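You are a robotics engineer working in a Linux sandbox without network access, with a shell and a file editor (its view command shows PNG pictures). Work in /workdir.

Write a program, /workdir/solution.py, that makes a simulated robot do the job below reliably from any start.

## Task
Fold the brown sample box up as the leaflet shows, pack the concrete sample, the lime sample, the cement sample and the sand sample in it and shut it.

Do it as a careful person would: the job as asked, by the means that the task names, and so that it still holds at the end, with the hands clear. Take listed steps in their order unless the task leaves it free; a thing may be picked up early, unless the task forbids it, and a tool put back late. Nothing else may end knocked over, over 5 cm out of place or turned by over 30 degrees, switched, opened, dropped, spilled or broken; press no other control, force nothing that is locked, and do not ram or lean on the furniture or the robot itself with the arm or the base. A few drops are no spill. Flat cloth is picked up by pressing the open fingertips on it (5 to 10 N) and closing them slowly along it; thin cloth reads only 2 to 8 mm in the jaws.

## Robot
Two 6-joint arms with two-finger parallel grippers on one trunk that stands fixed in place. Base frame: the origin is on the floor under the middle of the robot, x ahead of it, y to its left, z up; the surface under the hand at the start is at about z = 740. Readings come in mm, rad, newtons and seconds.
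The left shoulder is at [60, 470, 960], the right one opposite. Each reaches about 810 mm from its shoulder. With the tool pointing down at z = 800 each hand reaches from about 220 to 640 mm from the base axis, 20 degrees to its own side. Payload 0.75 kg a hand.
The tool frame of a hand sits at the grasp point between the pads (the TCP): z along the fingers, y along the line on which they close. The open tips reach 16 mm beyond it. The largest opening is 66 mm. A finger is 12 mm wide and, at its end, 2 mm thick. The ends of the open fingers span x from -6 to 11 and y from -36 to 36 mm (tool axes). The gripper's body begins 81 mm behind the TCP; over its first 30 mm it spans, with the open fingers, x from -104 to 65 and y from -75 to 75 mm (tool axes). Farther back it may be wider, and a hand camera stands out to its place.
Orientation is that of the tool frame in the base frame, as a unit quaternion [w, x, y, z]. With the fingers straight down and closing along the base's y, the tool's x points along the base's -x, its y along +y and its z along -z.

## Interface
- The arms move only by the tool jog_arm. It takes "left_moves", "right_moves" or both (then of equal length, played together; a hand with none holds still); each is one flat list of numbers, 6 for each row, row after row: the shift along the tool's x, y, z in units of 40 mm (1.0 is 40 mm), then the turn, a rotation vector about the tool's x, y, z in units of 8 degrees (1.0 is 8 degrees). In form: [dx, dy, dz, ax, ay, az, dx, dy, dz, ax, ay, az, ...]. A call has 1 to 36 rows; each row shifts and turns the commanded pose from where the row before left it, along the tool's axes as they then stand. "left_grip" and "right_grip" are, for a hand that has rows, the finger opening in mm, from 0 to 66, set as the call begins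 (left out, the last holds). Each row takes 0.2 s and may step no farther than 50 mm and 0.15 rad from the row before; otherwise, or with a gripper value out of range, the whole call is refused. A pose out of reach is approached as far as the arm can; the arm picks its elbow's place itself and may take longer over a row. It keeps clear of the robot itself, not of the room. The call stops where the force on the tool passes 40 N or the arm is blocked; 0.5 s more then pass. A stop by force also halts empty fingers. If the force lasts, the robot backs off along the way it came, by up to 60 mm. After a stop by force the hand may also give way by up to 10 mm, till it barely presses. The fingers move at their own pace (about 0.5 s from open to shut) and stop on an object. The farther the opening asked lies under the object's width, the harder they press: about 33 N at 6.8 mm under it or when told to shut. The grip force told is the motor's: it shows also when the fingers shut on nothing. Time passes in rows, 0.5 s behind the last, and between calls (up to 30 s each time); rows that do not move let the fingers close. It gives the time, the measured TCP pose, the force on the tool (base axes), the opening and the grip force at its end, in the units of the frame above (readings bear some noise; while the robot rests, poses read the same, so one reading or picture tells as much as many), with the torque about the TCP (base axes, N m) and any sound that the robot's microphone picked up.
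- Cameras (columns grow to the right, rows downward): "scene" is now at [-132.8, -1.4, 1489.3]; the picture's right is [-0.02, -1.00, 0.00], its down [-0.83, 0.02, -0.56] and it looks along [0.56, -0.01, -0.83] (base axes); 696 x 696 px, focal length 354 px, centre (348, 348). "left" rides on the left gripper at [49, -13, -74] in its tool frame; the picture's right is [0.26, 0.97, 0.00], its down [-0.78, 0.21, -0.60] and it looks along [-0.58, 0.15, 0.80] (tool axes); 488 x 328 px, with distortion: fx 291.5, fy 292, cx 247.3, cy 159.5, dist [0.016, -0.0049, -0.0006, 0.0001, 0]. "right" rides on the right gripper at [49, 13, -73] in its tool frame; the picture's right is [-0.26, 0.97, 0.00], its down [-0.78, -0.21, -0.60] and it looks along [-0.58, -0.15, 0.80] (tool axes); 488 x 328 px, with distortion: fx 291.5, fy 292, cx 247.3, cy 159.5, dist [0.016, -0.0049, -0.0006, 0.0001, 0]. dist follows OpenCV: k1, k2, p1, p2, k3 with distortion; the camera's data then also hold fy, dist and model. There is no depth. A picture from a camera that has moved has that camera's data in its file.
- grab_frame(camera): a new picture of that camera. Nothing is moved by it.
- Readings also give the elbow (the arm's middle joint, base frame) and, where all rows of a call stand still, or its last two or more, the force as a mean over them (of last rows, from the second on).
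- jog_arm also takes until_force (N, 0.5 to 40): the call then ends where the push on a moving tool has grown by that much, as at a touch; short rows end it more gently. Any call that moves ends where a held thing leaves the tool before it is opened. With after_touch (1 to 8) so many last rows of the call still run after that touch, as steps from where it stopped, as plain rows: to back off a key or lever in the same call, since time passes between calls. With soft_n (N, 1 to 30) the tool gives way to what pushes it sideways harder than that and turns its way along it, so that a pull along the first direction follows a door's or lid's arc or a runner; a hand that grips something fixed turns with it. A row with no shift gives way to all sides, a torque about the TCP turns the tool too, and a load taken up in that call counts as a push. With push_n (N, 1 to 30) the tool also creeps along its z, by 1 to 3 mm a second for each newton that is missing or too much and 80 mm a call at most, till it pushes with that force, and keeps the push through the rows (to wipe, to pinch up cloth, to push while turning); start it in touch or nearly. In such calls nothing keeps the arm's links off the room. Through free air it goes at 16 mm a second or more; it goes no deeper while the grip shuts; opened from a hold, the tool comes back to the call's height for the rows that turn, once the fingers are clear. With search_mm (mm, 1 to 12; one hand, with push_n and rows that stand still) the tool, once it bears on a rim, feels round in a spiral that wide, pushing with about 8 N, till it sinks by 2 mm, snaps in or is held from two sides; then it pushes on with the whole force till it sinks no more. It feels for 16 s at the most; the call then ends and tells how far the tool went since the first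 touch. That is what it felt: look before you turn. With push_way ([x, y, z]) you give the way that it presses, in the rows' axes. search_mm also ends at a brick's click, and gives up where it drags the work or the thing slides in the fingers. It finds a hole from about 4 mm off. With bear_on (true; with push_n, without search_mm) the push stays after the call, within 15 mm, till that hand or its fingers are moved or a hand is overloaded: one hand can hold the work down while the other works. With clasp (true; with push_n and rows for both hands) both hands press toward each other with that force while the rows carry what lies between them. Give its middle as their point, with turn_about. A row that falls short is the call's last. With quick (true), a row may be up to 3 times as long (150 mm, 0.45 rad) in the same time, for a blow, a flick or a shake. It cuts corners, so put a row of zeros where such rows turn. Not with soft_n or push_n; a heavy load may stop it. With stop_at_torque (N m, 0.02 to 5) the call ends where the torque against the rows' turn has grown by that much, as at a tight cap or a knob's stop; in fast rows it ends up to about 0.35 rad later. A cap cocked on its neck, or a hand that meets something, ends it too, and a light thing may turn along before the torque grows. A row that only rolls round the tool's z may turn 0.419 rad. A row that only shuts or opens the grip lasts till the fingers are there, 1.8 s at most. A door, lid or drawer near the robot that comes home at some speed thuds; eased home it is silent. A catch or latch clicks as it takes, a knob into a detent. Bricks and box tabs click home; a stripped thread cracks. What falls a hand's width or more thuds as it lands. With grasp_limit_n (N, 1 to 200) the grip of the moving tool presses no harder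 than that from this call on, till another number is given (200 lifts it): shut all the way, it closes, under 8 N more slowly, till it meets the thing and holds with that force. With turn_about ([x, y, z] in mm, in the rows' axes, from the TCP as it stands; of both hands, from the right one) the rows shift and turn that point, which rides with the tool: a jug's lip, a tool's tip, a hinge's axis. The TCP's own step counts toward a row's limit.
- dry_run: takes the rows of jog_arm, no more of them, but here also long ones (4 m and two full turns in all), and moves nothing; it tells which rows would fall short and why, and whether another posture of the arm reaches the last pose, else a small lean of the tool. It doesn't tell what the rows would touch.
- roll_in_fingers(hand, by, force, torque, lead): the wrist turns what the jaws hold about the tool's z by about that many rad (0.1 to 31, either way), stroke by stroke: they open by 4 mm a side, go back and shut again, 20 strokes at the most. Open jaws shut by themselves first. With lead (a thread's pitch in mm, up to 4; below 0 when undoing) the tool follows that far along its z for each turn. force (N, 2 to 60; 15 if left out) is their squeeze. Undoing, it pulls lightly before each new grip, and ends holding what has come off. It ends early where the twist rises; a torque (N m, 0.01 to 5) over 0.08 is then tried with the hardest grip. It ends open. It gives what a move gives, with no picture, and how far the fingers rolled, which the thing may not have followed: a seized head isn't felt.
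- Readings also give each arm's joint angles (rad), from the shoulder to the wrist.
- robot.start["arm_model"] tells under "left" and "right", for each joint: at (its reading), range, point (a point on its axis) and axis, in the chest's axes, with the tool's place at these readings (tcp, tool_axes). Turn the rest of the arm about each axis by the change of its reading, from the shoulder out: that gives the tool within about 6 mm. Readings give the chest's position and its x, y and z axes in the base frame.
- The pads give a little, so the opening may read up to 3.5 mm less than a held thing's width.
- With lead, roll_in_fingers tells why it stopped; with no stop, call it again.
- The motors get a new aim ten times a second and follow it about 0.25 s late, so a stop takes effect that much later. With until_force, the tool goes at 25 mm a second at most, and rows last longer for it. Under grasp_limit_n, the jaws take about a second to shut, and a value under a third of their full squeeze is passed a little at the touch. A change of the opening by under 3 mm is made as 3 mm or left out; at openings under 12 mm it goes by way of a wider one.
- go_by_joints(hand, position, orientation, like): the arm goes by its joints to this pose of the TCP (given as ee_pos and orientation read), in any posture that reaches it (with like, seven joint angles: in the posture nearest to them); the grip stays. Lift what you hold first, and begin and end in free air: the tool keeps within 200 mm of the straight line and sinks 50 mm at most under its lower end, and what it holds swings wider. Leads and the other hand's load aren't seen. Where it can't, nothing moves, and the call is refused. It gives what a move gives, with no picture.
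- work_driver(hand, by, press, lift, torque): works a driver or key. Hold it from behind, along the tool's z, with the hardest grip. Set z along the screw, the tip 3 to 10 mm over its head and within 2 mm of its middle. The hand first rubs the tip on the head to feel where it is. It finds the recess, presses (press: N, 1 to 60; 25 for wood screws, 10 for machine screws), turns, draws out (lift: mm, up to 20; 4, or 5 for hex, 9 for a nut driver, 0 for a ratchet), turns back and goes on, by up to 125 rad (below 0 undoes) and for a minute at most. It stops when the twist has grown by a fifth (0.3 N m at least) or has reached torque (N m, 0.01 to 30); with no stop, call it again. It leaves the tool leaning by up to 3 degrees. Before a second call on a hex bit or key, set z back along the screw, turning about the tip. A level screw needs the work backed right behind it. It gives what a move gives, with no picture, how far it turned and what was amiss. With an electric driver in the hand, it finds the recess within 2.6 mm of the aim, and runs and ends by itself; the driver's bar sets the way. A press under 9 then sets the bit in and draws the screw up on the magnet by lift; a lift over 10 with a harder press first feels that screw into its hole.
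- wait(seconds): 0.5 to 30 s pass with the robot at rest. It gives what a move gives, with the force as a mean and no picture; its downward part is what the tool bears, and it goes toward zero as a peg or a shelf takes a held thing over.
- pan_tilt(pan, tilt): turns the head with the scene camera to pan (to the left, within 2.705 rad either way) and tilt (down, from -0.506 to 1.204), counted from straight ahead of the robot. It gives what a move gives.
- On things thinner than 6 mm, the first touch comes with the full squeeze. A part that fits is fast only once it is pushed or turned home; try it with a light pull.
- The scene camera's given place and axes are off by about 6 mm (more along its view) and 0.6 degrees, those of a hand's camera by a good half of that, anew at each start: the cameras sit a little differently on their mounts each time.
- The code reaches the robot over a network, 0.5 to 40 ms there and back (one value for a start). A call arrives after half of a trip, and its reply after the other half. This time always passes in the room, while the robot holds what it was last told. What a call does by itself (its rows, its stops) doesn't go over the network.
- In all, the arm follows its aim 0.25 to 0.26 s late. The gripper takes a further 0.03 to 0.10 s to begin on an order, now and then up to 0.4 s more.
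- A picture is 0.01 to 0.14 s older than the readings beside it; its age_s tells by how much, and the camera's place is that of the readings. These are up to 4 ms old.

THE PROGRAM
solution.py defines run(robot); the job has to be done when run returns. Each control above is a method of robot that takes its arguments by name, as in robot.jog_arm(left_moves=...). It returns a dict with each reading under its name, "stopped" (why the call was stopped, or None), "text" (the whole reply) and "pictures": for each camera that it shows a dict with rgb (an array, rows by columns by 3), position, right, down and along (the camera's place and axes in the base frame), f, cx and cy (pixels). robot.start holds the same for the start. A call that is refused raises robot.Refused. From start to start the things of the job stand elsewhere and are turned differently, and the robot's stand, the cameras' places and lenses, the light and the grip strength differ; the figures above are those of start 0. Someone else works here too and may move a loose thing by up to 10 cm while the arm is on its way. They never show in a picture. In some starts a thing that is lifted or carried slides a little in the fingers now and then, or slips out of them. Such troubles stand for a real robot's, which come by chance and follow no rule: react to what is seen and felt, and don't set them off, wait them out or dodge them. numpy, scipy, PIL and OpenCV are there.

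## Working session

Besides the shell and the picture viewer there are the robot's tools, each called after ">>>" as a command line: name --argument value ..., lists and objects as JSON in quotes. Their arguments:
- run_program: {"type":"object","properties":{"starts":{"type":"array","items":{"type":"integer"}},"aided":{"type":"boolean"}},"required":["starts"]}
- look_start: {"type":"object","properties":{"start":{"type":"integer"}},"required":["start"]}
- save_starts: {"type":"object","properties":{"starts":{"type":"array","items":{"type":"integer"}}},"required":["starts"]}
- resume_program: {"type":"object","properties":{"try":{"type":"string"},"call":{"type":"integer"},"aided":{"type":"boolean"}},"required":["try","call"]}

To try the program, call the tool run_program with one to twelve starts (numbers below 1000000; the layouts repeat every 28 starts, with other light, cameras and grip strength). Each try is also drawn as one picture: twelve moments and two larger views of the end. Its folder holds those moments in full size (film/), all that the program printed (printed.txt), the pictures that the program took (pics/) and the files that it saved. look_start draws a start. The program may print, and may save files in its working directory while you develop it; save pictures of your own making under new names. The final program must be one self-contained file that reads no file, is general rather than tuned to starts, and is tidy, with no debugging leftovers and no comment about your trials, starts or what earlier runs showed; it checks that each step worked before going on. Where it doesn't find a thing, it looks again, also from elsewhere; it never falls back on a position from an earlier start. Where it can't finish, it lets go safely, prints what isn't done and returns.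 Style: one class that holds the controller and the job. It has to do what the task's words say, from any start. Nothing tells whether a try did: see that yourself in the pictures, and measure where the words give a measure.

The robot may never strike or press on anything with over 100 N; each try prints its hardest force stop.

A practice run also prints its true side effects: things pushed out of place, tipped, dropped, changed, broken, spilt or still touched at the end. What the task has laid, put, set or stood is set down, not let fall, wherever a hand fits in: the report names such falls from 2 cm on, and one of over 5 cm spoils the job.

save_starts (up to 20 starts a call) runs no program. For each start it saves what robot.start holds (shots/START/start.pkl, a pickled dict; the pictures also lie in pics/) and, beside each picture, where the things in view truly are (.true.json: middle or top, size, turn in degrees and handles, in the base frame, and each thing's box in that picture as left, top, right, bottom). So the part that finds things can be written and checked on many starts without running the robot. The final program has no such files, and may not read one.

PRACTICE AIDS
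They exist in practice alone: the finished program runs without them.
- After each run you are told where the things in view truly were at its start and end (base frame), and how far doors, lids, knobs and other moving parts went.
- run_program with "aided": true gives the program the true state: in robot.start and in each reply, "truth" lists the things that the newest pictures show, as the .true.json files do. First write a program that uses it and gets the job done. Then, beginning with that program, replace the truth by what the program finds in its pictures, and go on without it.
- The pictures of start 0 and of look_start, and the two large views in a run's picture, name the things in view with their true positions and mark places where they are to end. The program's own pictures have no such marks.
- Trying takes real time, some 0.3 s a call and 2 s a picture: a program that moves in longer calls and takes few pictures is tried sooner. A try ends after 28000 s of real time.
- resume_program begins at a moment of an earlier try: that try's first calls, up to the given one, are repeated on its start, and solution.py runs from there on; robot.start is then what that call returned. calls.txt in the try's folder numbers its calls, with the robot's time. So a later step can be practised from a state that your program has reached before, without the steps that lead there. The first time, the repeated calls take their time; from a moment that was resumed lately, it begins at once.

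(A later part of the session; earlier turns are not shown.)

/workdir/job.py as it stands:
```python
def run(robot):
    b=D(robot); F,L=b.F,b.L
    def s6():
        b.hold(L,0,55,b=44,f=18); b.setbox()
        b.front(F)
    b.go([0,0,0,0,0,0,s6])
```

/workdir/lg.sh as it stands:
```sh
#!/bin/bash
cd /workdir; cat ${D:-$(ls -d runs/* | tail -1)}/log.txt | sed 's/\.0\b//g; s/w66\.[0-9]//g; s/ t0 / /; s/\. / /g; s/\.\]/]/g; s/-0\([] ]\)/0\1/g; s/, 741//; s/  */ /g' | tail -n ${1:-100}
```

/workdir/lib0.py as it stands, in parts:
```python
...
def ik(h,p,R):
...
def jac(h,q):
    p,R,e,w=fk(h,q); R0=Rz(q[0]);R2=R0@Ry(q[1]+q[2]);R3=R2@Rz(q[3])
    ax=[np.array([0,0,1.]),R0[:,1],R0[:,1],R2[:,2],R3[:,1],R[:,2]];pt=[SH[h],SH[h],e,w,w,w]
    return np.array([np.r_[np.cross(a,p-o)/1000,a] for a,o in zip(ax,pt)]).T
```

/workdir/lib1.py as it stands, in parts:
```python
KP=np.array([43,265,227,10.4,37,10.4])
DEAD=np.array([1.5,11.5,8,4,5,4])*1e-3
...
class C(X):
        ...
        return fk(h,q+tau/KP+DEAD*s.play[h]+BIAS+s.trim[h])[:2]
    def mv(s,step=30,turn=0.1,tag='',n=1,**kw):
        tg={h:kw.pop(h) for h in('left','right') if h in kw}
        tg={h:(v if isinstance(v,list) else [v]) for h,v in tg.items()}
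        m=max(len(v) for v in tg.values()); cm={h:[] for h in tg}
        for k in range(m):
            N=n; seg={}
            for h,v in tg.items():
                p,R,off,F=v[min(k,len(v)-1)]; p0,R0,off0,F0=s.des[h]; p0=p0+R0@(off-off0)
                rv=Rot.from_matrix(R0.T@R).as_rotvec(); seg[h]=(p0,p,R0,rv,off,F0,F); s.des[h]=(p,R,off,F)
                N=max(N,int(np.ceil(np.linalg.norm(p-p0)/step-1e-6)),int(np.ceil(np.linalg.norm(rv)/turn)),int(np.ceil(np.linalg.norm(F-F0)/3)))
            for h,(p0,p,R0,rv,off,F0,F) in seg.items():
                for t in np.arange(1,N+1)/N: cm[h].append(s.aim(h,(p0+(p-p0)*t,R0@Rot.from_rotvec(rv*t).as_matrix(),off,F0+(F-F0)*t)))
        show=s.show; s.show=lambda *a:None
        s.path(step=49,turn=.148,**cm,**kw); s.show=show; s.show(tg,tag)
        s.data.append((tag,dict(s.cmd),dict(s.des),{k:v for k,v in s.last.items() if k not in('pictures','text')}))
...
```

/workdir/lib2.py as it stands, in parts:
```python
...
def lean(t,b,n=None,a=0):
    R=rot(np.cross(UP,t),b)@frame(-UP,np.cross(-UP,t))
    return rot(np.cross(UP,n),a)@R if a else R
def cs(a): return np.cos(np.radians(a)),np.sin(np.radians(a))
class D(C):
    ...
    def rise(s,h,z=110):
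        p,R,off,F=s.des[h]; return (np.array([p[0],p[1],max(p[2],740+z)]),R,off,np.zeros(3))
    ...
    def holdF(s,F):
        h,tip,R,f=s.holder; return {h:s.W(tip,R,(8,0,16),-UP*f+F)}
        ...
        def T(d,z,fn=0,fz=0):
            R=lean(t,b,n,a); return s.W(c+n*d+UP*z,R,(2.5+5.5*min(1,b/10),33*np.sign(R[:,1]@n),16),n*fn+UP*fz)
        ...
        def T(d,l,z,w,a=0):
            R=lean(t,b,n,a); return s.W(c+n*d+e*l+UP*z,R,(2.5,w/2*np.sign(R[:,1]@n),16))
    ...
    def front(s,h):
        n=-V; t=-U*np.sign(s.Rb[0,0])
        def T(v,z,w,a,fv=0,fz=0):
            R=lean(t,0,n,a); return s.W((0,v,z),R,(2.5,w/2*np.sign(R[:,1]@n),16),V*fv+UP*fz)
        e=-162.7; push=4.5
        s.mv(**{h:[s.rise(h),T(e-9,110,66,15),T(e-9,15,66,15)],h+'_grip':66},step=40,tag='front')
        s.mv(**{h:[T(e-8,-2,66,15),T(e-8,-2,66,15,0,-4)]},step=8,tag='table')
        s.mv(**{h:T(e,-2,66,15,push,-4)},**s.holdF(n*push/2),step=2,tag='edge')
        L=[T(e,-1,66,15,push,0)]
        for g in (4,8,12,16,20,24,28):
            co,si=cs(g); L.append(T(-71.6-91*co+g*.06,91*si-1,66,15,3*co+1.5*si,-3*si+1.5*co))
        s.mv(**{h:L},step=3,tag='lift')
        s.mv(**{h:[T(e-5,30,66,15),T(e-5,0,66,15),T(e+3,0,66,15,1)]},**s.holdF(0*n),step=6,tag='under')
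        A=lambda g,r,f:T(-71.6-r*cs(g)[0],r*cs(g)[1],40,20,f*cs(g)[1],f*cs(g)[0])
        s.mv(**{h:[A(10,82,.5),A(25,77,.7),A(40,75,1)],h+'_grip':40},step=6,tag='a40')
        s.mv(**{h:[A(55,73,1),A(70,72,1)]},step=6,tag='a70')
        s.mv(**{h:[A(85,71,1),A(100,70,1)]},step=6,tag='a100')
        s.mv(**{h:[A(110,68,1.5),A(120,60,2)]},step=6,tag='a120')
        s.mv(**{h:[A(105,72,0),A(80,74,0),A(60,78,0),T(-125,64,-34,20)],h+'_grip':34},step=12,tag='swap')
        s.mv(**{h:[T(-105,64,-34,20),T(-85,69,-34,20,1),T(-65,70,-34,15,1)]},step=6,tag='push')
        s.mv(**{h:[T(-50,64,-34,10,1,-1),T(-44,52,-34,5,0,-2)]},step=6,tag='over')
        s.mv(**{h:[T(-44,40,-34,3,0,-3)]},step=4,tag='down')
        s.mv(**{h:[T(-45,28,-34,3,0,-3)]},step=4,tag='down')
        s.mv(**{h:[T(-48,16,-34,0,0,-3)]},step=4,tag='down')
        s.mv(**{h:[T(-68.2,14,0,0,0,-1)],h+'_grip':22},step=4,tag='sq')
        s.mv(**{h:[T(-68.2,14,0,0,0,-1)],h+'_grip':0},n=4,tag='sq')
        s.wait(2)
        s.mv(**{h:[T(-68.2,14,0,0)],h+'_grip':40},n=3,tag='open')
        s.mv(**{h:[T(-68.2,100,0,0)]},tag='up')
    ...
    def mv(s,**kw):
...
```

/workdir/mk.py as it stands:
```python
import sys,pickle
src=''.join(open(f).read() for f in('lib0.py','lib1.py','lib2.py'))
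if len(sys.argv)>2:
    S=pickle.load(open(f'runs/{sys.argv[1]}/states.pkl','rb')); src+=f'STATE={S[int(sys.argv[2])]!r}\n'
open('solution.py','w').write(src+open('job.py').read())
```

>>> resume_program --try "016_start0" --call 67 --aided true

```text
start 0: the program ran to its end; ended at 335 s after 24 calls; force stops 0; side effects: parcel is still touched; picture: runs/017_start0/film.png
truly, at the start (base frame, mm): brown sample box middle [389.0, -81.0, 741.0], turned -6.0 degrees; concrete sample middle [363.0, -315.0, 754.0], turned 24.0 degrees; brown sample box inside top [390.0, -79.0, 743.0], turned -6.0 degrees; lime sample middle [431.0, 248.0, 756.0], turned 72.0 degrees; cement sample middle [579.0, -413.0, 756.0], turned -174.0 degrees; sand sample middle [308.0, 218.0, 756.0], turned -118.0 degrees; brown sample box back wall middle [399.0, 12.0, 741.0], turned to -0.0 degrees (shut 90.0, open 0.0); brown sample box lid middle [407.0, 100.0, 741.0], turned to 0.0 degrees (shut 90.0, open 0.0); brown sample box left back ear middle [286.0, 23.0, 741.0], turned to 0.0 degrees (shut 90.0, open 0.0); brown sample box left lid wing middle [305.0, 113.0, 741.0], turned to 0.0 degrees (shut 90.0, open 0.0); brown sample box inner wall middle [375.0, -223.0, 741.0], turned to 0.0 degrees (shut 90.0, open 0.0); brown sample box wall top middle [378.0, -198.0, 741.0], turned to -0.0 degrees (shut 90.0, open 0.0); brown sample box front wall middle [380.0, -174.0, 741.0], turned to -0.0 degrees (shut 90.0, open 0.0); brown sample box left front ear middle [268.0, -164.0, 741.0], turned to -0.0 degrees (shut 90.0, open 0.0); brown sample box left side middle [277.0, -70.0, 741.0], turned to 0.0 degrees (shut 90.0, open 0.0); brown sample box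 lid flap middle [416.0, 183.0, 741.0], turned to 0.0 degrees (shut 90.0, open 0.0)
truly, at the end (base frame, mm): brown sample box middle [391.0, -63.0, 741.0], turned -6.0 degrees; concrete sample middle [363.0, -315.0, 754.0], turned 24.0 degrees; brown sample box inside top [392.0, -61.0, 743.0], turned -6.0 degrees; lime sample middle [431.0, 248.0, 756.0], turned 72.0 degrees; cement sample middle [579.0, -413.0, 756.0], turned -174.0 degrees; sand sample middle [308.0, 218.0, 756.0], turned -118.0 degrees; brown sample box back wall middle [401.0, 30.0, 741.0], turned to 0.3 degrees (shut 90.0, open 0.0); brown sample box left back ear middle [329.0, 11.0, 765.0], turned to 91.7 degrees (shut 90.0, open 0.0); brown sample box right back ear middle [470.0, -4.0, 767.0], turned to 94.3 degrees (shut 90.0, open 0.0); brown sample box left side middle [298.0, -54.0, 763.0], turned to 83.7 degrees (shut 90.0, open 0.0); brown sample box left front ear middle [318.0, -126.0, 766.0], turned to 86.4 degrees (shut 90.0, open 0.0); brown sample box right front ear middle [454.0, -137.0, 768.0], turned to 92.9 degrees (shut 90.0, open 0.0); brown sample box front wall middle [382.0, -156.0, 742.0], turned to 0.4 degrees (shut 90.0, open 0.0); brown sample box right side middle [487.0, -73.0, 763.0], turned to 78.4 degrees (shut 90.0, open 0.0); brown sample box wall top middle [380.0, -181.0, 742.0], turned to 1.2 degrees (shut 90.0, open 0.0); brown sample box lid middle [409.0, 117.0, 742.0], turned to -0.3 degrees (shut 90.0, open 0.0)
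truly, parts that move: brown sample box back wall turns from 90 (shut) to 0 (open) degrees: -0 at the start, -0.1 to 0.5 on the way, 0.3 at the end; brown sample box lid turns from 90 (shut) to 0 (open) degrees: 0 at the start, -0.3 to 0.3 on the way, -0.3 at the end; brown sample box left back ear turns from 90 (shut) to 0 (open) degrees: 0 at the start, -0.8 to 162.1 on the way, 91.7 at the end; brown sample box left lid wing turns from 90 (shut) to 0 (open) degrees: 0 at the start, 0 to 0 on the way, 0 at the end; brown sample box inner wall turns from 90 (shut) to 0 (open) degrees: 0 at the start, 0 to 1.4 on the way, 1.3 at the end; brown sample box wall top turns from 90 (shut) to 0 (open) degrees: -0 at the start, -0 to 1.3 on the way, 1.2 at the end; brown sample box front wall turns from 90 (shut) to 0 (open) degrees: -0 at the start, -0.1 to 0.5 on the way, 0.4 at the end; brown sample box left front ear turns from 90 (shut) to 0 (open) degrees: -0 at the start, -0.8 to 157.6 on the way, 86.4 at the end
```

```bash
cd /workdir; ./lg.sh | grep -v -e release 
```

```text
=== stage 6 begins after call 67
[289] r at[-30.9 -263.3 221.1] e[-0.3 1.4 1.1] r[0 0 0] F[1 2 -4] w0 box[388, -69, 742] -7 rbe=94 rs=78 lbe=92 rfe=93 ls=84 
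[291] hold b44 l at[-3.2 53.7 27.9] e[-3.2 -1.3 -0.1] r[0 0 0] F[-5 4 3] w0 box[388, -69, 742] -7 lbe=92 rbe=94 ls=84 rs=78 lfe=86 rfe=93 
[293] press CLEAR[264 23 149] l at[-2.5 53.6 2 ] e[-2.5 -1.4 -1 ] r[2 -4 -4] F[-1 -4 27] w0 box[388, -69] -7 lbe=92 rbe=94 ls=84 rs=78 lfe=86 rfe=93 
[296] front r at[-0.1 -170.2 14.3] e[-0.1 1.5 -0.7] r[0 0 0] F[1 1 2] box[388, -69] -7 lbe=92 rbe=94 rfe=93 lfe=86 ls=84 rs=78 
[298] table r at[-2.2 -170.9 -1 ] e[-2.2 -0.2 1 ] r[0 1 -1] F[-6 -9 18] box[388, -69] -7 lbe=92 rbe=94 lfe=86 rfe=93 ls=84 rs=78 
[299] edge CLEAR[136 23 130] l at[-4.4 53.8 2 ] e[-4.4 -1.2 -1 ] r[3 -4 -4] F[-2 2 24] w0 r at[-0.8 -160.1 -0.8] e[-0.8 2.6 1.2] r[1 1 -2] F[-3 -8 3] box[387, -67] -7 fw=0 lbe=92 rbe=94 rfe=93 lfe=86 ls=84 rs=78 
[304] lift r at[-6.5 -136.8 43 ] e[-6.5 13.5 1.3] r[1 0 0] F[1 -1 -4] box[387, -66] -7 lbe=92 wt=0 iw=1 rbe=94 lfe=86 rfe=93 ls=84 rs=78 
[307] under CLEAR[122 23 130] l at[-4.5 54.8 2 ] e[-4.5 -0.2 -1 ] r[3 -4 -5] F[0 -1 25] w0 r at[0 -158.5 -0.8] e[0 1.2 -0.8] r[0 1 0] F[-4 -6 3] box[387, -66] -7 lbe=92 rbe=94 rfe=93 lfe=86 ls=84 rs=78 
[310] a40 r at[-0.4 -125.2 47.5] e[-0.4 3.8 -0.7] r[0 0 0] F[0 0 -4] w40 box[391, -63] -6 lbe=92 wt=1 iw=1 fw=0 rbe=94 lfe=86 rfe=93 ls=84 rs=78 
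[312] a70 r at[-1.4 -91.8 68.3] e[-1.4 4.4 0.6] r[0 0 0] F[-4 -5 1] w40 box[391, -63] -6 lbe=92 rbe=94 fw=0 wt=1 lfe=86 rfe=93 iw=1 ls=84 rs=78 
[314] a100 r at[-2.4 -55.4 68.6] e[-2.4 4 -0.3] r[0 0 0] F[-5 -4 2] w40 box[391, -63] -6 lbe=92 rbe=94 lfe=86 rfe=93 fw=0 ls=84 wt=1 rs=78 
[316] a120 r at[-3.5 -35.3 51.5] e[-3.5 6.3 -0.5] r[1 0 0] F[-2 -4 3] w40 box[391, -63] -6 lbe=92 rbe=94 rfe=93 lfe=86 fw=0 ls=84 rs=78 wt=1 
[319] swap r at[-1.5 -122.1 62.9] e[-1.5 2.9 -1.1] r[0 0 0] F[4 4 -4] w33.9 box[391, -63] -6 lbe=92 iw=1 rbe=94 wt=1 fw=0 ls=84 rs=78 lfe=86 rfe=93 
[322] push r at[-1.6 -60.4 70.3] e[-1.6 4.6 0.3] r[1 0 0] F[-4 -4 1] w33.9 box[391, -63] -6 lbe=92 rbe=94 fw=0 wt=1 lfe=86 rfe=93 iw=1 ls=84 rs=78 
[323] over r at[0 -45 48.8] e[0 -1 -3.2] r[-1 0 0] F[-4 -5 1] w33.9 box[391, -63] -6 lbe=92 fw=0 rbe=94 lfe=86 wt=1 rfe=93 iw=1 ls=84 rs=78 
[324] down r at[-0.1 -45.2 35 ] e[-0.1 -1.2 -5 ] r[-1 0 0] F[-5 -6 0] w33.9 box[391, -63] -6 fw=0 lbe=92 wt=1 lfe=86 rfe=93 rbe=94 iw=1 ls=84 rs=78 
[326] down r at[-1.3 -47 22.6] e[-1.3 -2 -5.4] r[-1 0 0] F[0 1 2] w33.9 box[391, -63] -6 fw=0 wt=1 lfe=86 lbe=92 rfe=93 rbe=94 iw=1 ls=84 rs=78 
[327] down r at[0.3 -48.9 11.4] e[0.3 -0.9 -4.6] r[-1 1 0] F[-4 -6 2] w33.9 box[391, -63] -6 fw=0 wt=1 lfe=86 lbe=92 rfe=93 iw=1 rbe=94 ls=84 rs=78 
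[328] sq r at[-0.9 -67.9 8 ] e[-0.9 0.3 -6 ] r[-1 0 0] F[3 4 -2] w22 box[391, -63] -6 wt=1 lfe=86 lbe=92 iw=1 rfe=93 rbe=94 ls=84 rs=78 
[330] sq r at[-1.1 -68.1 8 ] e[-1.1 0.1 -6 ] r[-1 0 0] F[3 5 -2] w0 box[391, -63] -6 wt=1 lfe=86 lbe=92 iw=1 rfe=93 rbe=94 ls=84 rs=78 
[332] wait l at[-1.6 58.4 1.9] e[-1.6 3.4 -1.1] r[3 -4 -5] F[-1 -2 27] w0 r at[-1.2 -68.3 8 ] e[-1.2 -0.1 -6 ] r[-1 0 0] F[3 4 -1] w0 box[391, -63] -6 wt=1 lfe=86 lbe=92 iw=1 rfe=93 rbe=94 ls=84 rs=78 
[334] open r at[-1.1 -68.6 8.2] e[-1.1 -0.4 -5.8] r[-1 0 0] F[1 1 -2] w40 box[391, -63] -6 wt=1 lfe=86 lbe=92 iw=1 rfe=93 rbe=94 ls=84 rs=78 
[335] up r at[-0.8 -67 96.9] e[-0.8 1.2 -3.1] r[0 0 0] F[1 1 -4] w40 box[391, -63] -6 lbe=92 rbe=94 ls=84 lfe=86 rfe=93 rs=78 wt=1 
=== stage 7 begins after call 91
```

```bash
cd /workdir; cat > tmp/c.py <<'E'
exec(''.join(open(f).read() for f in('lib0.py','lib1.py','lib2.py')))
for h,p,R,off in [('right',[370,-230,740],lean(-U,0,-V,15),(2.5,33,16)),('right',[250,-65,740],lean(-V,0,-U,12),(2.5,33,16)),('right',[530,-90,740],lean(-V,16,U,12),(2.5,-33,16)),('left',[395,-15,743],lean(V,44),(8,0,16)),('left',[420,200,740],lean(-U,0,V,15),(2.5,33,16))]:
    off=np.array(off);q=ik(h,p-R@off,R); J=jac(h,q); Jp=J[:3]+np.cross(J[3:].T,R@off/1000).T
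    Cm=Jp@np.diag(1/KP)@Jp.T*1000; print(h,p,q);print(Cm); print('dead mm',(Jp*DEAD*1000).round(1))
E
python3 tmp/c.py
```

```text
right [370, -230, 740] [ 0.45  0.49  2.11  0.53  0.48 -0.01]
[[ 3.68 -1.02  0.73]
 [-1.02  3.31  0.68]
 [ 0.73  0.68  0.88]]
dead mm [[-0.4 -2.3 -3.3  0.1 -1.1  0.1]
 [ 0.5 -1.1 -1.6  0.4  0.   0. ]
 [ 0.  -4.4 -1.5  0.2  0.   0. ]]
right [250, -65, 740] [ 1.16  0.64  1.69 -0.28  0.75 -0.21]
[[ 6.09 -1.95  0.44]
 [-1.95  3.26  0.67]
 [ 0.44  0.67  0.98]]
dead mm [[-0.6 -1.  -1.4 -0.6 -0.2 -0. ]
 [ 0.3 -2.3 -3.1  0.2 -1.1  0.1]
 [ 0.  -5.1 -1.8 -0.  -0.  -0. ]]
right [530, -90, 740] [ 0.59  1.1   0.79  0.36  1.29 -1.06]
[[ 5.64 -4.9   0.38]
 [-4.9   8.42  1.4 ]
 [ 0.38  1.4   2.05]]
dead mm [[-0.6 -2.1 -2.  -0.4 -1.  -0. ]
 [ 0.7 -1.4 -1.4  0.7 -0.5 -0.1]
 [ 0.  -6.9 -2.5  0.2 -0.1 -0. ]]
left [395, -15, 743] [-0.79  0.85  1.5  -1.24  0.54  1.81]
[[ 7.09  3.45  0.64]
 [ 3.45  3.67 -1.3 ]
 [ 0.64 -1.3   2.24]]
dead mm [[ 0.7 -1.7 -2.1 -0.1 -1.   0. ]
 [ 0.5  1.8  2.1  0.3 -0.2  0. ]
 [-0.  -6.7 -2.5 -0.3  0.2 -0. ]]
left [420, 200, 740] [-0.6   0.63  1.72 -0.35  0.67 -0.33]
[[ 4.07  2.28  0.59]
 [ 2.28  5.08 -0.65]
 [ 0.59 -0.65  1.01]]
dead mm [[ 0.4 -2.1 -2.8  0.3 -1.   0.1]
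 [ 0.5  1.4  1.9  0.5  0.4  0. ]
 [ 0.  -5.2 -1.8 -0.1 -0.  -0. ]]
```

```bash
cd /workdir; python3 - <<'E'
s=open('lib2.py').read()
a=s.index("        e=-162.7; push=4.5"); b=s.index("        s.mv(**{h:[T(e-5,30")
s=s[:a]+'''        e=-162.7; push=7.5
        s.mv(**{h:[s.rise(h),T(e-9,110,66,15),T(e-9,15,66,15)],h+'_grip':66},step=40,tag='front')
        s.mv(**{h:[T(e-8,-2,66,15),T(e-8,-2,66,15,0,-3)]},step=8,tag='table')
        s.mv(**{h:T(e,-2,66,15,4,-3)},**s.holdF(n*push/4),step=2,tag='edge')
        s.mv(**{h:T(e,-2,66,15,push,-3)},**s.holdF(n*push/2),n=2,tag='edge')
        s.mv(**{h:T(e,-2,66,15,push,0)},tag='edge')
        for G in ((3,),(6,),(10,),(16,),(22,28)):
            L=[]
            for g in G:
                co,si=cs(g); p=push if g<8 else 4; L.append(T(-71.6-91*co+g*.06,91*si-1,66,15,p*co+1*si,-p*si+1*co))
            s.mv(**{h:L},step=4,tag='lift')
        assert sum(s.T[k]['now'] for k in('front wall','wall top','inner wall'))>20
'''+s[b:]
open('lib2.py','w').write(s)
E
python3 mk.py 016_start0 67
```

```text
(no output)
```

>>> resume_program --try "016_start0" --call 67 --aided true

```text
start 0: the program crashed; ended at 306 s after 14 calls; force stops 0; side effects: parcel is still touched; picture: runs/018_start0/film.png
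truly, at the start (base frame, mm): brown sample box middle [389.0, -81.0, 741.0], turned -6.0 degrees; concrete sample middle [363.0, -315.0, 754.0], turned 24.0 degrees; brown sample box inside top [390.0, -79.0, 743.0], turned -6.0 degrees; lime sample middle [431.0, 248.0, 756.0], turned 72.0 degrees; cement sample middle [579.0, -413.0, 756.0], turned -174.0 degrees; sand sample middle [308.0, 218.0, 756.0], turned -118.0 degrees; brown sample box back wall middle [399.0, 12.0, 741.0], turned to -0.0 degrees (shut 90.0, open 0.0); brown sample box lid middle [407.0, 100.0, 741.0], turned to 0.0 degrees (shut 90.0, open 0.0); brown sample box left back ear middle [286.0, 23.0, 741.0], turned to 0.0 degrees (shut 90.0, open 0.0); brown sample box left lid wing middle [305.0, 113.0, 741.0], turned to 0.0 degrees (shut 90.0, open 0.0); brown sample box inner wall middle [375.0, -223.0, 741.0], turned to 0.0 degrees (shut 90.0, open 0.0); brown sample box wall top middle [378.0, -198.0, 741.0], turned to -0.0 degrees (shut 90.0, open 0.0); brown sample box front wall middle [380.0, -174.0, 741.0], turned to -0.0 degrees (shut 90.0, open 0.0); brown sample box left front ear middle [268.0, -164.0, 741.0], turned to -0.0 degrees (shut 90.0, open 0.0); brown sample box left side middle [277.0, -70.0, 741.0], turned to 0.0 degrees (shut 90.0, open 0.0); brown sample box lid flap middle [416.0, 183.0, 741.0], turned to 0.0 degrees (shut 90.0, open 0.0)
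truly, at the end (base frame, mm): brown sample box middle [388.0, -66.0, 741.0], turned -7.0 degrees; concrete sample middle [363.0, -315.0, 754.0], turned 24.0 degrees; brown sample box inside top [388.0, -65.0, 743.0], turned -7.0 degrees; lime sample middle [431.0, 248.0, 756.0], turned 72.0 degrees; cement sample middle [579.0, -413.0, 756.0], turned -174.0 degrees; sand sample middle [308.0, 218.0, 756.0], turned -118.0 degrees; brown sample box back wall middle [399.0, 26.0, 742.0], turned to 0.4 degrees (shut 90.0, open 0.0); brown sample box left back ear middle [327.0, 9.0, 765.0], turned to 91.7 degrees (shut 90.0, open 0.0); brown sample box wall top middle [374.0, -184.0, 742.0], turned to -0.4 degrees (shut 90.0, open 0.0); brown sample box front wall middle [377.0, -159.0, 742.0], turned to 0.7 degrees (shut 90.0, open 0.0); brown sample box inner wall middle [372.0, -208.0, 742.0], turned to -0.3 degrees (shut 90.0, open 0.0); brown sample box right back ear middle [467.0, -9.0, 767.0], turned to 94.4 degrees (shut 90.0, open 0.0); brown sample box left front ear middle [314.0, -128.0, 766.0], turned to 86.5 degrees (shut 90.0, open 0.0); brown sample box right front ear middle [449.0, -141.0, 768.0], turned to 93.0 degrees (shut 90.0, open 0.0); brown sample box left side middle [295.0, -55.0, 763.0], turned to 83.8 degrees (shut 90.0, open 0.0); brown sample box right side middle [483.0, -77.0, 763.0], turned to 78.4 degrees (shut 90.0, open 0.0)
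truly, parts that move: brown sample box back wall turns from 90 (shut) to 0 (open) degrees: -0 at the start, -0 to 0.4 on the way, 0.4 at the end; brown sample box lid turns from 90 (shut) to 0 (open) degrees: 0 at the start, -0.1 to 0 on the way, -0.1 at the end; brown sample box left back ear turns from 90 (shut) to 0 (open) degrees: 0 at the start, 0 to 91.8 on the way, 91.7 at the end; brown sample box left lid wing turns from 90 (shut) to 0 (open) degrees: 0 at the start, 0 to 0 on the way, 0 at the end; brown sample box inner wall turns from 90 (shut) to 0 (open) degrees: 0 at the start, -0.3 to 6.5 on the way, -0.3 at the end; brown sample box wall top turns from 90 (shut) to 0 (open) degrees: -0 at the start, -0.4 to 7.4 on the way, -0.4 at the end; brown sample box front wall turns from 90 (shut) to 0 (open) degrees: -0 at the start, -0 to 9.2 on the way, 0.7 at the end; brown sample box left front ear turns from 90 (shut) to 0 (open) degrees: -0 at the start, -0 to 86.5 on the way, 86.5 at the end
Traceback (most recent call last):
  File "solution.py", line 315, in run
    b.go([0,0,0,0,0,0,s6])
    ~~~~^^^^^^^^^^^^^^^^^^
  File "solution.py", line 187, in go
    s.stage=i; s.mark(); f()
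                         ~^^
  File "solution.py", line 314, in s6
    b.front(F)
    ~~~~~~~^^^
  File "solution.py", line 264, in front
    assert sum(s.T[k]['now'] for k in('front wall','wall top','inner wall'))>20
           ^^^^^^^^^^^^^^^^^^^^^^^^^^^^^^^^^^^^^^^^^^^^^^^^^^^^^^^^^^^^^^^^^^^^
AssertionError
```

```bash
cd /workdir; ./lg.sh | grep -v -e release | sed 's/ .be=[0-9]*//g' | tail -n +4
```

```text
[293] press CLEAR[264 23 149] l at[-1.7 54.3 2 ] e[-1.7 -0.7 -1 ] r[2 -4 -4] F[-1 -3 27] w0 box[388, -69] -7 ls=84 rs=78 lfe=86 rfe=93 
[296] front r at[-0.3 -170.7 14 ] e[-0.3 1 -1 ] r[0 0 0] F[2 1 2] box[388, -69] -7 rfe=93 lfe=86 ls=84 rs=78 
[298] table r at[-2 -170.7 -0.7] e[-2 0 1.3] r[0 1 -1] F[-6 -9 16] box[388, -69] -7 lfe=86 rfe=93 ls=84 rs=78 
[299] edge CLEAR[136 23 130] l at[-3.1 54.3 1.9] e[-3.1 -0.7 -1.1] r[3 -4 -4] F[-3 -1 23] w0 r at[0.2 -162.1 -0.9] e[0.2 0.6 1.1] r[0 1 -2] F[-5 -13 11] box[388, -68] -7 fw=0 rfe=93 lfe=86 ls=84 rs=78 
[300] edge CLEAR[136 23 131] l at[-3.5 55 1.9] e[-3.5 0 -1.1] r[3 -4 -5] F[0 3 24] w0 r at[0.3 -159.4 -1 ] e[0.3 3.3 1 ] r[1 1 -1] F[-3 -18 11] box[388, -67] -7 rfe=93 lfe=86 ls=84 rs=78 
[300] edge r at[0.6 -158.8 -0.9] e[0.6 3.9 1.1] r[1 1 -2] F[-4 -20 10] box[388, -67] -7 rfe=93 lfe=86 ls=84 rs=78 
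[301] lift r at[0.3 -158.6 1.3] e[0.3 3.7 -2.5] r[1 1 -1] F[2 -14 -6] box[388, -67] -7 fw=2 rfe=93 lfe=86 ls=84 rs=78 
[302] lift r at[0.3 -158.2 5.7] e[0.3 3.5 -2.8] r[1 1 -2] F[1 -13 -6] box[388, -66] -7 iw=2 wt=2 fw=3 rfe=93 lfe=86 ls=84 rs=78 
[303] lift r at[0.4 -157.4 13.4] e[0.4 3.2 -1.4] r[1 1 -1] F[0 -7 -5] box[388, -66] -7 iw=4 wt=4 fw=6 rfe=93 lfe=86 ls=84 rs=78 
[304] lift r at[0.7 -155 23.3] e[0.7 3.1 -0.8] r[1 0 -1] F[1 -7 -5] box[388, -66] -7 iw=6 wt=7 fw=9 rfe=93 lfe=86 ls=84 rs=78 
[306] lift r at[-4.8 -138.7 42.1] e[-4.8 11.6 0.4] r[1 1 -1] F[0 1 -5] box[388, -66] -7 fw=1 lfe=86 rfe=93 ls=84 rs=78 
```

```bash
cd /workdir; python3 - <<'E'
s=open('lib2.py').read()
a=s.index("        s.mv(**{h:T(e,-2,66,15,4,-3)}"); b=s.index("        s.mv(**{h:[T(e-5,30")
s=s[:a]+'''        s.mv(**{h:[T(e,-2,66,15,3,-3),T(e,-2,66,15,push,-3)]},**s.holdF(n*push/2),step=4,tag='edge')
        L=[]
        for g in (3,10,18,27,36,45,52):
            co,si=cs(g); p=push-g*.08; L.append(T(-119.5-43.2*co,43.2*si-1,66,15,p*co+1*si,-p*si+1*co))
        s.mv(**{h:L},step=10,tag='lift',df=9)
'''+s[b:]
s=s.replace("e=-162.7; push=7.5","e=-162.7; push=7")
s=s.replace("        A=lambda g,r,f:T(-71.6","        assert sum(s.T[k]['now'] for k in('front wall','wall top','inner wall'))>8\n        A=lambda g,r,f:T(-71.6")
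open('lib2.py','w').write(s)
s=open('lib1.py').read()
s=s.replace("tag='',n=1,**kw","tag='',n=1,df=3,**kw").replace("norm(F-F0)/3","norm(F-F0)/df")
open('lib1.py','w').write(s)
E
python3 mk.py 016_start0 67
```

```text
(no output)
```

>>> resume_program --try "016_start0" --call 67 --aided true

```text
start 0: the program crashed; ended at 303 s after 9 calls; force stops 0; side effects: parcel is still touched; parcel inner is still touched; picture: runs/019_start0/film.png
truly, at the start (base frame, mm): brown sample box middle [389.0, -81.0, 741.0], turned -6.0 degrees; concrete sample middle [363.0, -315.0, 754.0], turned 24.0 degrees; brown sample box inside top [390.0, -79.0, 743.0], turned -6.0 degrees; lime sample middle [431.0, 248.0, 756.0], turned 72.0 degrees; cement sample middle [579.0, -413.0, 756.0], turned -174.0 degrees; sand sample middle [308.0, 218.0, 756.0], turned -118.0 degrees; brown sample box back wall middle [399.0, 12.0, 741.0], turned to -0.0 degrees (shut 90.0, open 0.0); brown sample box lid middle [407.0, 100.0, 741.0], turned to 0.0 degrees (shut 90.0, open 0.0); brown sample box left back ear middle [286.0, 23.0, 741.0], turned to 0.0 degrees (shut 90.0, open 0.0); brown sample box left lid wing middle [305.0, 113.0, 741.0], turned to 0.0 degrees (shut 90.0, open 0.0); brown sample box inner wall middle [375.0, -223.0, 741.0], turned to 0.0 degrees (shut 90.0, open 0.0); brown sample box wall top middle [378.0, -198.0, 741.0], turned to -0.0 degrees (shut 90.0, open 0.0); brown sample box front wall middle [380.0, -174.0, 741.0], turned to -0.0 degrees (shut 90.0, open 0.0); brown sample box left front ear middle [268.0, -164.0, 741.0], turned to -0.0 degrees (shut 90.0, open 0.0); brown sample box left side middle [277.0, -70.0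, 741.0], turned to 0.0 degrees (shut 90.0, open 0.0); brown sample box lid flap middle [416.0, 183.0, 741.0], turned to 0.0 degrees (shut 90.0, open 0.0)
truly, at the end (base frame, mm): brown sample box middle [388.0, -66.0, 741.0], turned -7.0 degrees; concrete sample middle [363.0, -315.0, 754.0], turned 24.0 degrees; brown sample box inside top [388.0, -64.0, 743.0], turned -7.0 degrees; lime sample middle [431.0, 248.0, 756.0], turned 72.0 degrees; cement sample middle [579.0, -413.0, 756.0], turned -174.0 degrees; sand sample middle [308.0, 218.0, 756.0], turned -118.0 degrees; brown sample box inner wall middle [372.0, -208.0, 742.0], turned to 0.3 degrees (shut 90.0, open 0.0); brown sample box wall top middle [374.0, -183.0, 742.0], turned to 0.1 degrees (shut 90.0, open 0.0); brown sample box back wall middle [399.0, 27.0, 741.0], turned to 0.3 degrees (shut 90.0, open 0.0); brown sample box front wall middle [377.0, -159.0, 742.0], turned to 0.3 degrees (shut 90.0, open 0.0); brown sample box left back ear middle [327.0, 9.0, 765.0], turned to 91.7 degrees (shut 90.0, open 0.0); brown sample box right back ear middle [467.0, -8.0, 767.0], turned to 94.4 degrees (shut 90.0, open 0.0); brown sample box right front ear middle [449.0, -140.0, 768.0], turned to 93.0 degrees (shut 90.0, open 0.0); brown sample box left front ear middle [313.0, -128.0, 766.0], turned to 86.5 degrees (shut 90.0, open 0.0); brown sample box left side middle [295.0, -55.0, 763.0], turned to 83.8 degrees (shut 90.0, open 0.0); brown sample box right side middle [483.0, -77.0, 763.0], turned to 78.4 degrees (shut 90.0, open 0.0)
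truly, parts that move: brown sample box back wall turns from 90 (shut) to 0 (open) degrees: -0 at the start, -0 to 0.3 on the way, 0.3 at the end; brown sample box lid turns from 90 (shut) to 0 (open) degrees: 0 at the start, -0.1 to 0 on the way, -0.1 at the end; brown sample box left back ear turns from 90 (shut) to 0 (open) degrees: 0 at the start, 0 to 91.8 on the way, 91.7 at the end; brown sample box left lid wing turns from 90 (shut) to 0 (open) degrees: 0 at the start, 0 to 0 on the way, 0 at the end; brown sample box inner wall turns from 90 (shut) to 0 (open) degrees: 0 at the start, 0 to 9.8 on the way, 0.3 at the end; brown sample box wall top turns from 90 (shut) to 0 (open) degrees: -0 at the start, -0 to 10.8 on the way, 0.1 at the end; brown sample box front wall turns from 90 (shut) to 0 (open) degrees: -0 at the start, -0 to 9.6 on the way, 0.3 at the end; brown sample box left front ear turns from 90 (shut) to 0 (open) degrees: -0 at the start, -0 to 86.5 on the way, 86.5 at the end
Traceback (most recent call last):
  File "solution.py", line 312, in run
    b.go([0,0,0,0,0,0,s6])
    ~~~~^^^^^^^^^^^^^^^^^^
  File "solution.py", line 187, in go
    s.stage=i; s.mark(); f()
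                         ~^^
  File "solution.py", line 311, in s6
    b.front(F)
    ~~~~~~~^^^
  File "solution.py", line 262, in front
    assert sum(s.T[k]['now'] for k in('front wall','wall top','inner wall'))>8
           ^^^^^^^^^^^^^^^^^^^^^^^^^^^^^^^^^^^^^^^^^^^^^^^^^^^^^^^^^^^^^^^^^^^
AssertionError
```

```bash
cd /workdir; ./lg.sh | grep -v -e release | sed 's/ .be=[0-9]*//g' | tail -n +6
```

```text
[297] table r at[-2.2 -170.8 -0.7] e[-2.2 -0.1 1.3] r[0 1 -1] F[-5 -8 16] box[388, -69] -7 lfe=86 rfe=93 ls=84 rs=78 
[299] edge CLEAR[136 23 130] l at[-3 55.8 1.8] e[-3 0.8 -1.2] r[3 -4 -4] F[-3 4 26] w0 r at[0 -158.2 -1 ] e[0 4.5 1 ] r[1 1 -2] F[-2 -16 13] box[388, -66] -7 rfe=93 lfe=86 ls=84 rs=78 
[301] lift r at[0.3 -152 28.6] e[0.3 -5.9 -4.5] r[0 1 -1] F[-1 -9 -4] box[388, -66] -7 iw=10 wt=11 fw=10 rfe=93 lfe=86 ls=84 rs=78 
[304] under CLEAR[119 23 130] l at[-3 56.2 1.8] e[-3 1.2 -1.2] r[3 -4 -5] F[-3 -1 26] w0 r at[-0.8 -158.3 -0.3] e[-0.8 1.4 -0.3] r[0 0 0] F[-5 -6 2] box[388, -66] -7 rfe=93 lfe=86 ls=84 rs=78 
```

```bash
cd /workdir; python3 - <<'E'
s=open('lib2.py').read()
a=s.index("        for g in (3,10,18,27,36,45,52):"); b=s.index("        s.mv(**{h:[T(e-5,30")
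s=s[:a]+'''        for g in (1,4,7,10,13,16,19,22):
            d=sum(l*np.array(cs(g*k)) for l,k in((43,1),(6.7,2),(41.4,3))); co,si=cs(2*g); p=push-g*.06
            L.append(T(-71.6-d[0],d[1]-1,66,15,p*co+.7*si,-p*si+.7*co))
        s.mv(**{h:L},step=12,tag='lift',df=9)
'''+s[b:]
s=s.replace("s.mv(**{h:[T(e-5,30,66,15),T(e-5,0","s.mv(**{h:[T(e+10,55,66,15),T(e-5,30,66,15),T(e-5,0")
open('lib2.py','w').write(s)
E
python3 mk.py 016_start0 67
```

```text
(no output)
```

>>> resume_program --try "016_start0" --call 67 --aided true

```text
start 0: the program crashed; ended at 305 s after 9 calls; force stops 0; side effects: parcel is still touched; parcel inner is still touched; picture: runs/020_start0/film.png
truly, at the start (base frame, mm): brown sample box middle [389.0, -81.0, 741.0], turned -6.0 degrees; concrete sample middle [363.0, -315.0, 754.0], turned 24.0 degrees; brown sample box inside top [390.0, -79.0, 743.0], turned -6.0 degrees; lime sample middle [431.0, 248.0, 756.0], turned 72.0 degrees; cement sample middle [579.0, -413.0, 756.0], turned -174.0 degrees; sand sample middle [308.0, 218.0, 756.0], turned -118.0 degrees; brown sample box back wall middle [399.0, 12.0, 741.0], turned to -0.0 degrees (shut 90.0, open 0.0); brown sample box lid middle [407.0, 100.0, 741.0], turned to 0.0 degrees (shut 90.0, open 0.0); brown sample box left back ear middle [286.0, 23.0, 741.0], turned to 0.0 degrees (shut 90.0, open 0.0); brown sample box left lid wing middle [305.0, 113.0, 741.0], turned to 0.0 degrees (shut 90.0, open 0.0); brown sample box inner wall middle [375.0, -223.0, 741.0], turned to 0.0 degrees (shut 90.0, open 0.0); brown sample box wall top middle [378.0, -198.0, 741.0], turned to -0.0 degrees (shut 90.0, open 0.0); brown sample box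 front wall middle [380.0, -174.0, 741.0], turned to -0.0 degrees (shut 90.0, open 0.0); brown sample box left front ear middle [268.0, -164.0, 741.0], turned to -0.0 degrees (shut 90.0, open 0.0); brown sample box left side middle [277.0, -70.0, 741.0], turned to 0.0 degrees (shut 90.0, open 0.0); brown sample box lid flap middle [416.0, 183.0, 741.0], turned to 0.0 degrees (shut 90.0, open 0.0)
truly, at the end (base frame, mm): brown sample box middle [388.0, -66.0, 741.0], turned -7.0 degrees; concrete sample middle [363.0, -315.0, 754.0], turned 24.0 degrees; brown sample box inside top [388.0, -65.0, 743.0], turned -7.0 degrees; lime sample middle [431.0, 248.0, 756.0], turned 72.0 degrees; cement sample middle [579.0, -413.0, 756.0], turned -174.0 degrees; sand sample middle [308.0, 218.0, 756.0], turned -118.0 degrees; brown sample box inner wall middle [371.0, -208.0, 744.0], turned to -1.6 degrees (shut 90.0, open 0.0); brown sample box wall top middle [374.0, -184.0, 742.0], turned to 6.0 degrees (shut 90.0, open 0.0); brown sample box back wall middle [399.0, 26.0, 741.0], turned to 0.3 degrees (shut 90.0, open 0.0); brown sample box front wall middle [377.0, -159.0, 741.0], turned to -0.1 degrees (shut 90.0, open 0.0); brown sample box left back ear middle [327.0, 9.0, 765.0], turned to 91.7 degrees (shut 90.0, open 0.0); brown sample box right back ear middle [467.0, -9.0, 767.0], turned to 94.4 degrees (shut 90.0, open 0.0); brown sample box right front ear middle [449.0, -141.0, 768.0], turned to 93.0 degrees (shut 90.0, open 0.0); brown sample box left front ear middle [313.0, -128.0, 766.0], turned to 86.5 degrees (shut 90.0, open 0.0); brown sample box left side middle [295.0, -55.0, 763.0], turned to 83.8 degrees (shut 90.0, open 0.0); brown sample box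 right side middle [483.0, -78.0, 763.0], turned to 78.4 degrees (shut 90.0, open 0.0)
truly, parts that move: brown sample box back wall turns from 90 (shut) to 0 (open) degrees: -0 at the start, -0 to 0.3 on the way, 0.3 at the end; brown sample box lid turns from 90 (shut) to 0 (open) degrees: 0 at the start, -0.1 to 0 on the way, -0.1 at the end; brown sample box left back ear turns from 90 (shut) to 0 (open) degrees: 0 at the start, 0 to 91.8 on the way, 91.7 at the end; brown sample box left lid wing turns from 90 (shut) to 0 (open) degrees: 0 at the start, 0 to 0 on the way, 0 at the end; brown sample box inner wall turns from 90 (shut) to 0 (open) degrees: 0 at the start, -1.6 to 0.1 on the way, -1.6 at the end; brown sample box wall top turns from 90 (shut) to 0 (open) degrees: -0 at the start, -0 to 6 on the way, 6 at the end; brown sample box front wall turns from 90 (shut) to 0 (open) degrees: -0 at the start, -0.1 to 0.4 on the way, -0.1 at the end; brown sample box left front ear turns from 90 (shut) to 0 (open) degrees: -0 at the start, -0 to 86.5 on the way, 86.5 at the end
Traceback (most recent call last):
  File "solution.py", line 313, in run
    b.go([0,0,0,0,0,0,s6])
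    ~~~~^^^^^^^^^^^^^^^^^^
  File "solution.py", line 187, in go
    s.stage=i; s.mark(); f()
                         ~^^
  File "solution.py", line 312, in s6
    b.front(F)
    ~~~~~~~^^^
  File "solution.py", line 263, in front
    assert sum(s.T[k]['now'] for k in('front wall','wall top','inner wall'))>8
           ^^^^^^^^^^^^^^^^^^^^^^^^^^^^^^^^^^^^^^^^^^^^^^^^^^^^^^^^^^^^^^^^^^^
AssertionError
```

```bash
cd /workdir; ./lg.sh | grep -v -e release | sed 's/ .be=[0-9]*//g' | tail -n +7
```

```text
[299] edge CLEAR[136 23 130] l at[-4 53.9 1.9] e[-4 -1.1 -1.1] r[3 -4 -4] F[-2 5 25] w0 r at[-0.4 -159.4 -0.9] e[-0.4 3.3 1.1] r[1 1 -2] F[-3 -17 11] box[388, -67] -7 rfe=93 lfe=86 ls=84 rs=78 
[301] lift r at[-10.7 -117.2 56.5] e[-10.7 15.9 -1.1] r[2 1 0] F[0 -1 -5] box[388, -66] -7 wt=6 lfe=86 iw=-2 rfe=93 ls=84 rs=78 
[305] under CLEAR[107 23 130] l at[-3.9 55 2 ] e[-3.9 0 -1 ] r[3 -4 -5] F[-1 -2 26] w0 r at[-0.2 -157.9 0.2] e[-0.2 1.8 0.2] r[0 0 0] F[-3 -5 3] box[388, -66] -7 iw=-2 wt=6 rfe=93 lfe=86 ls=84 rs=78 
```

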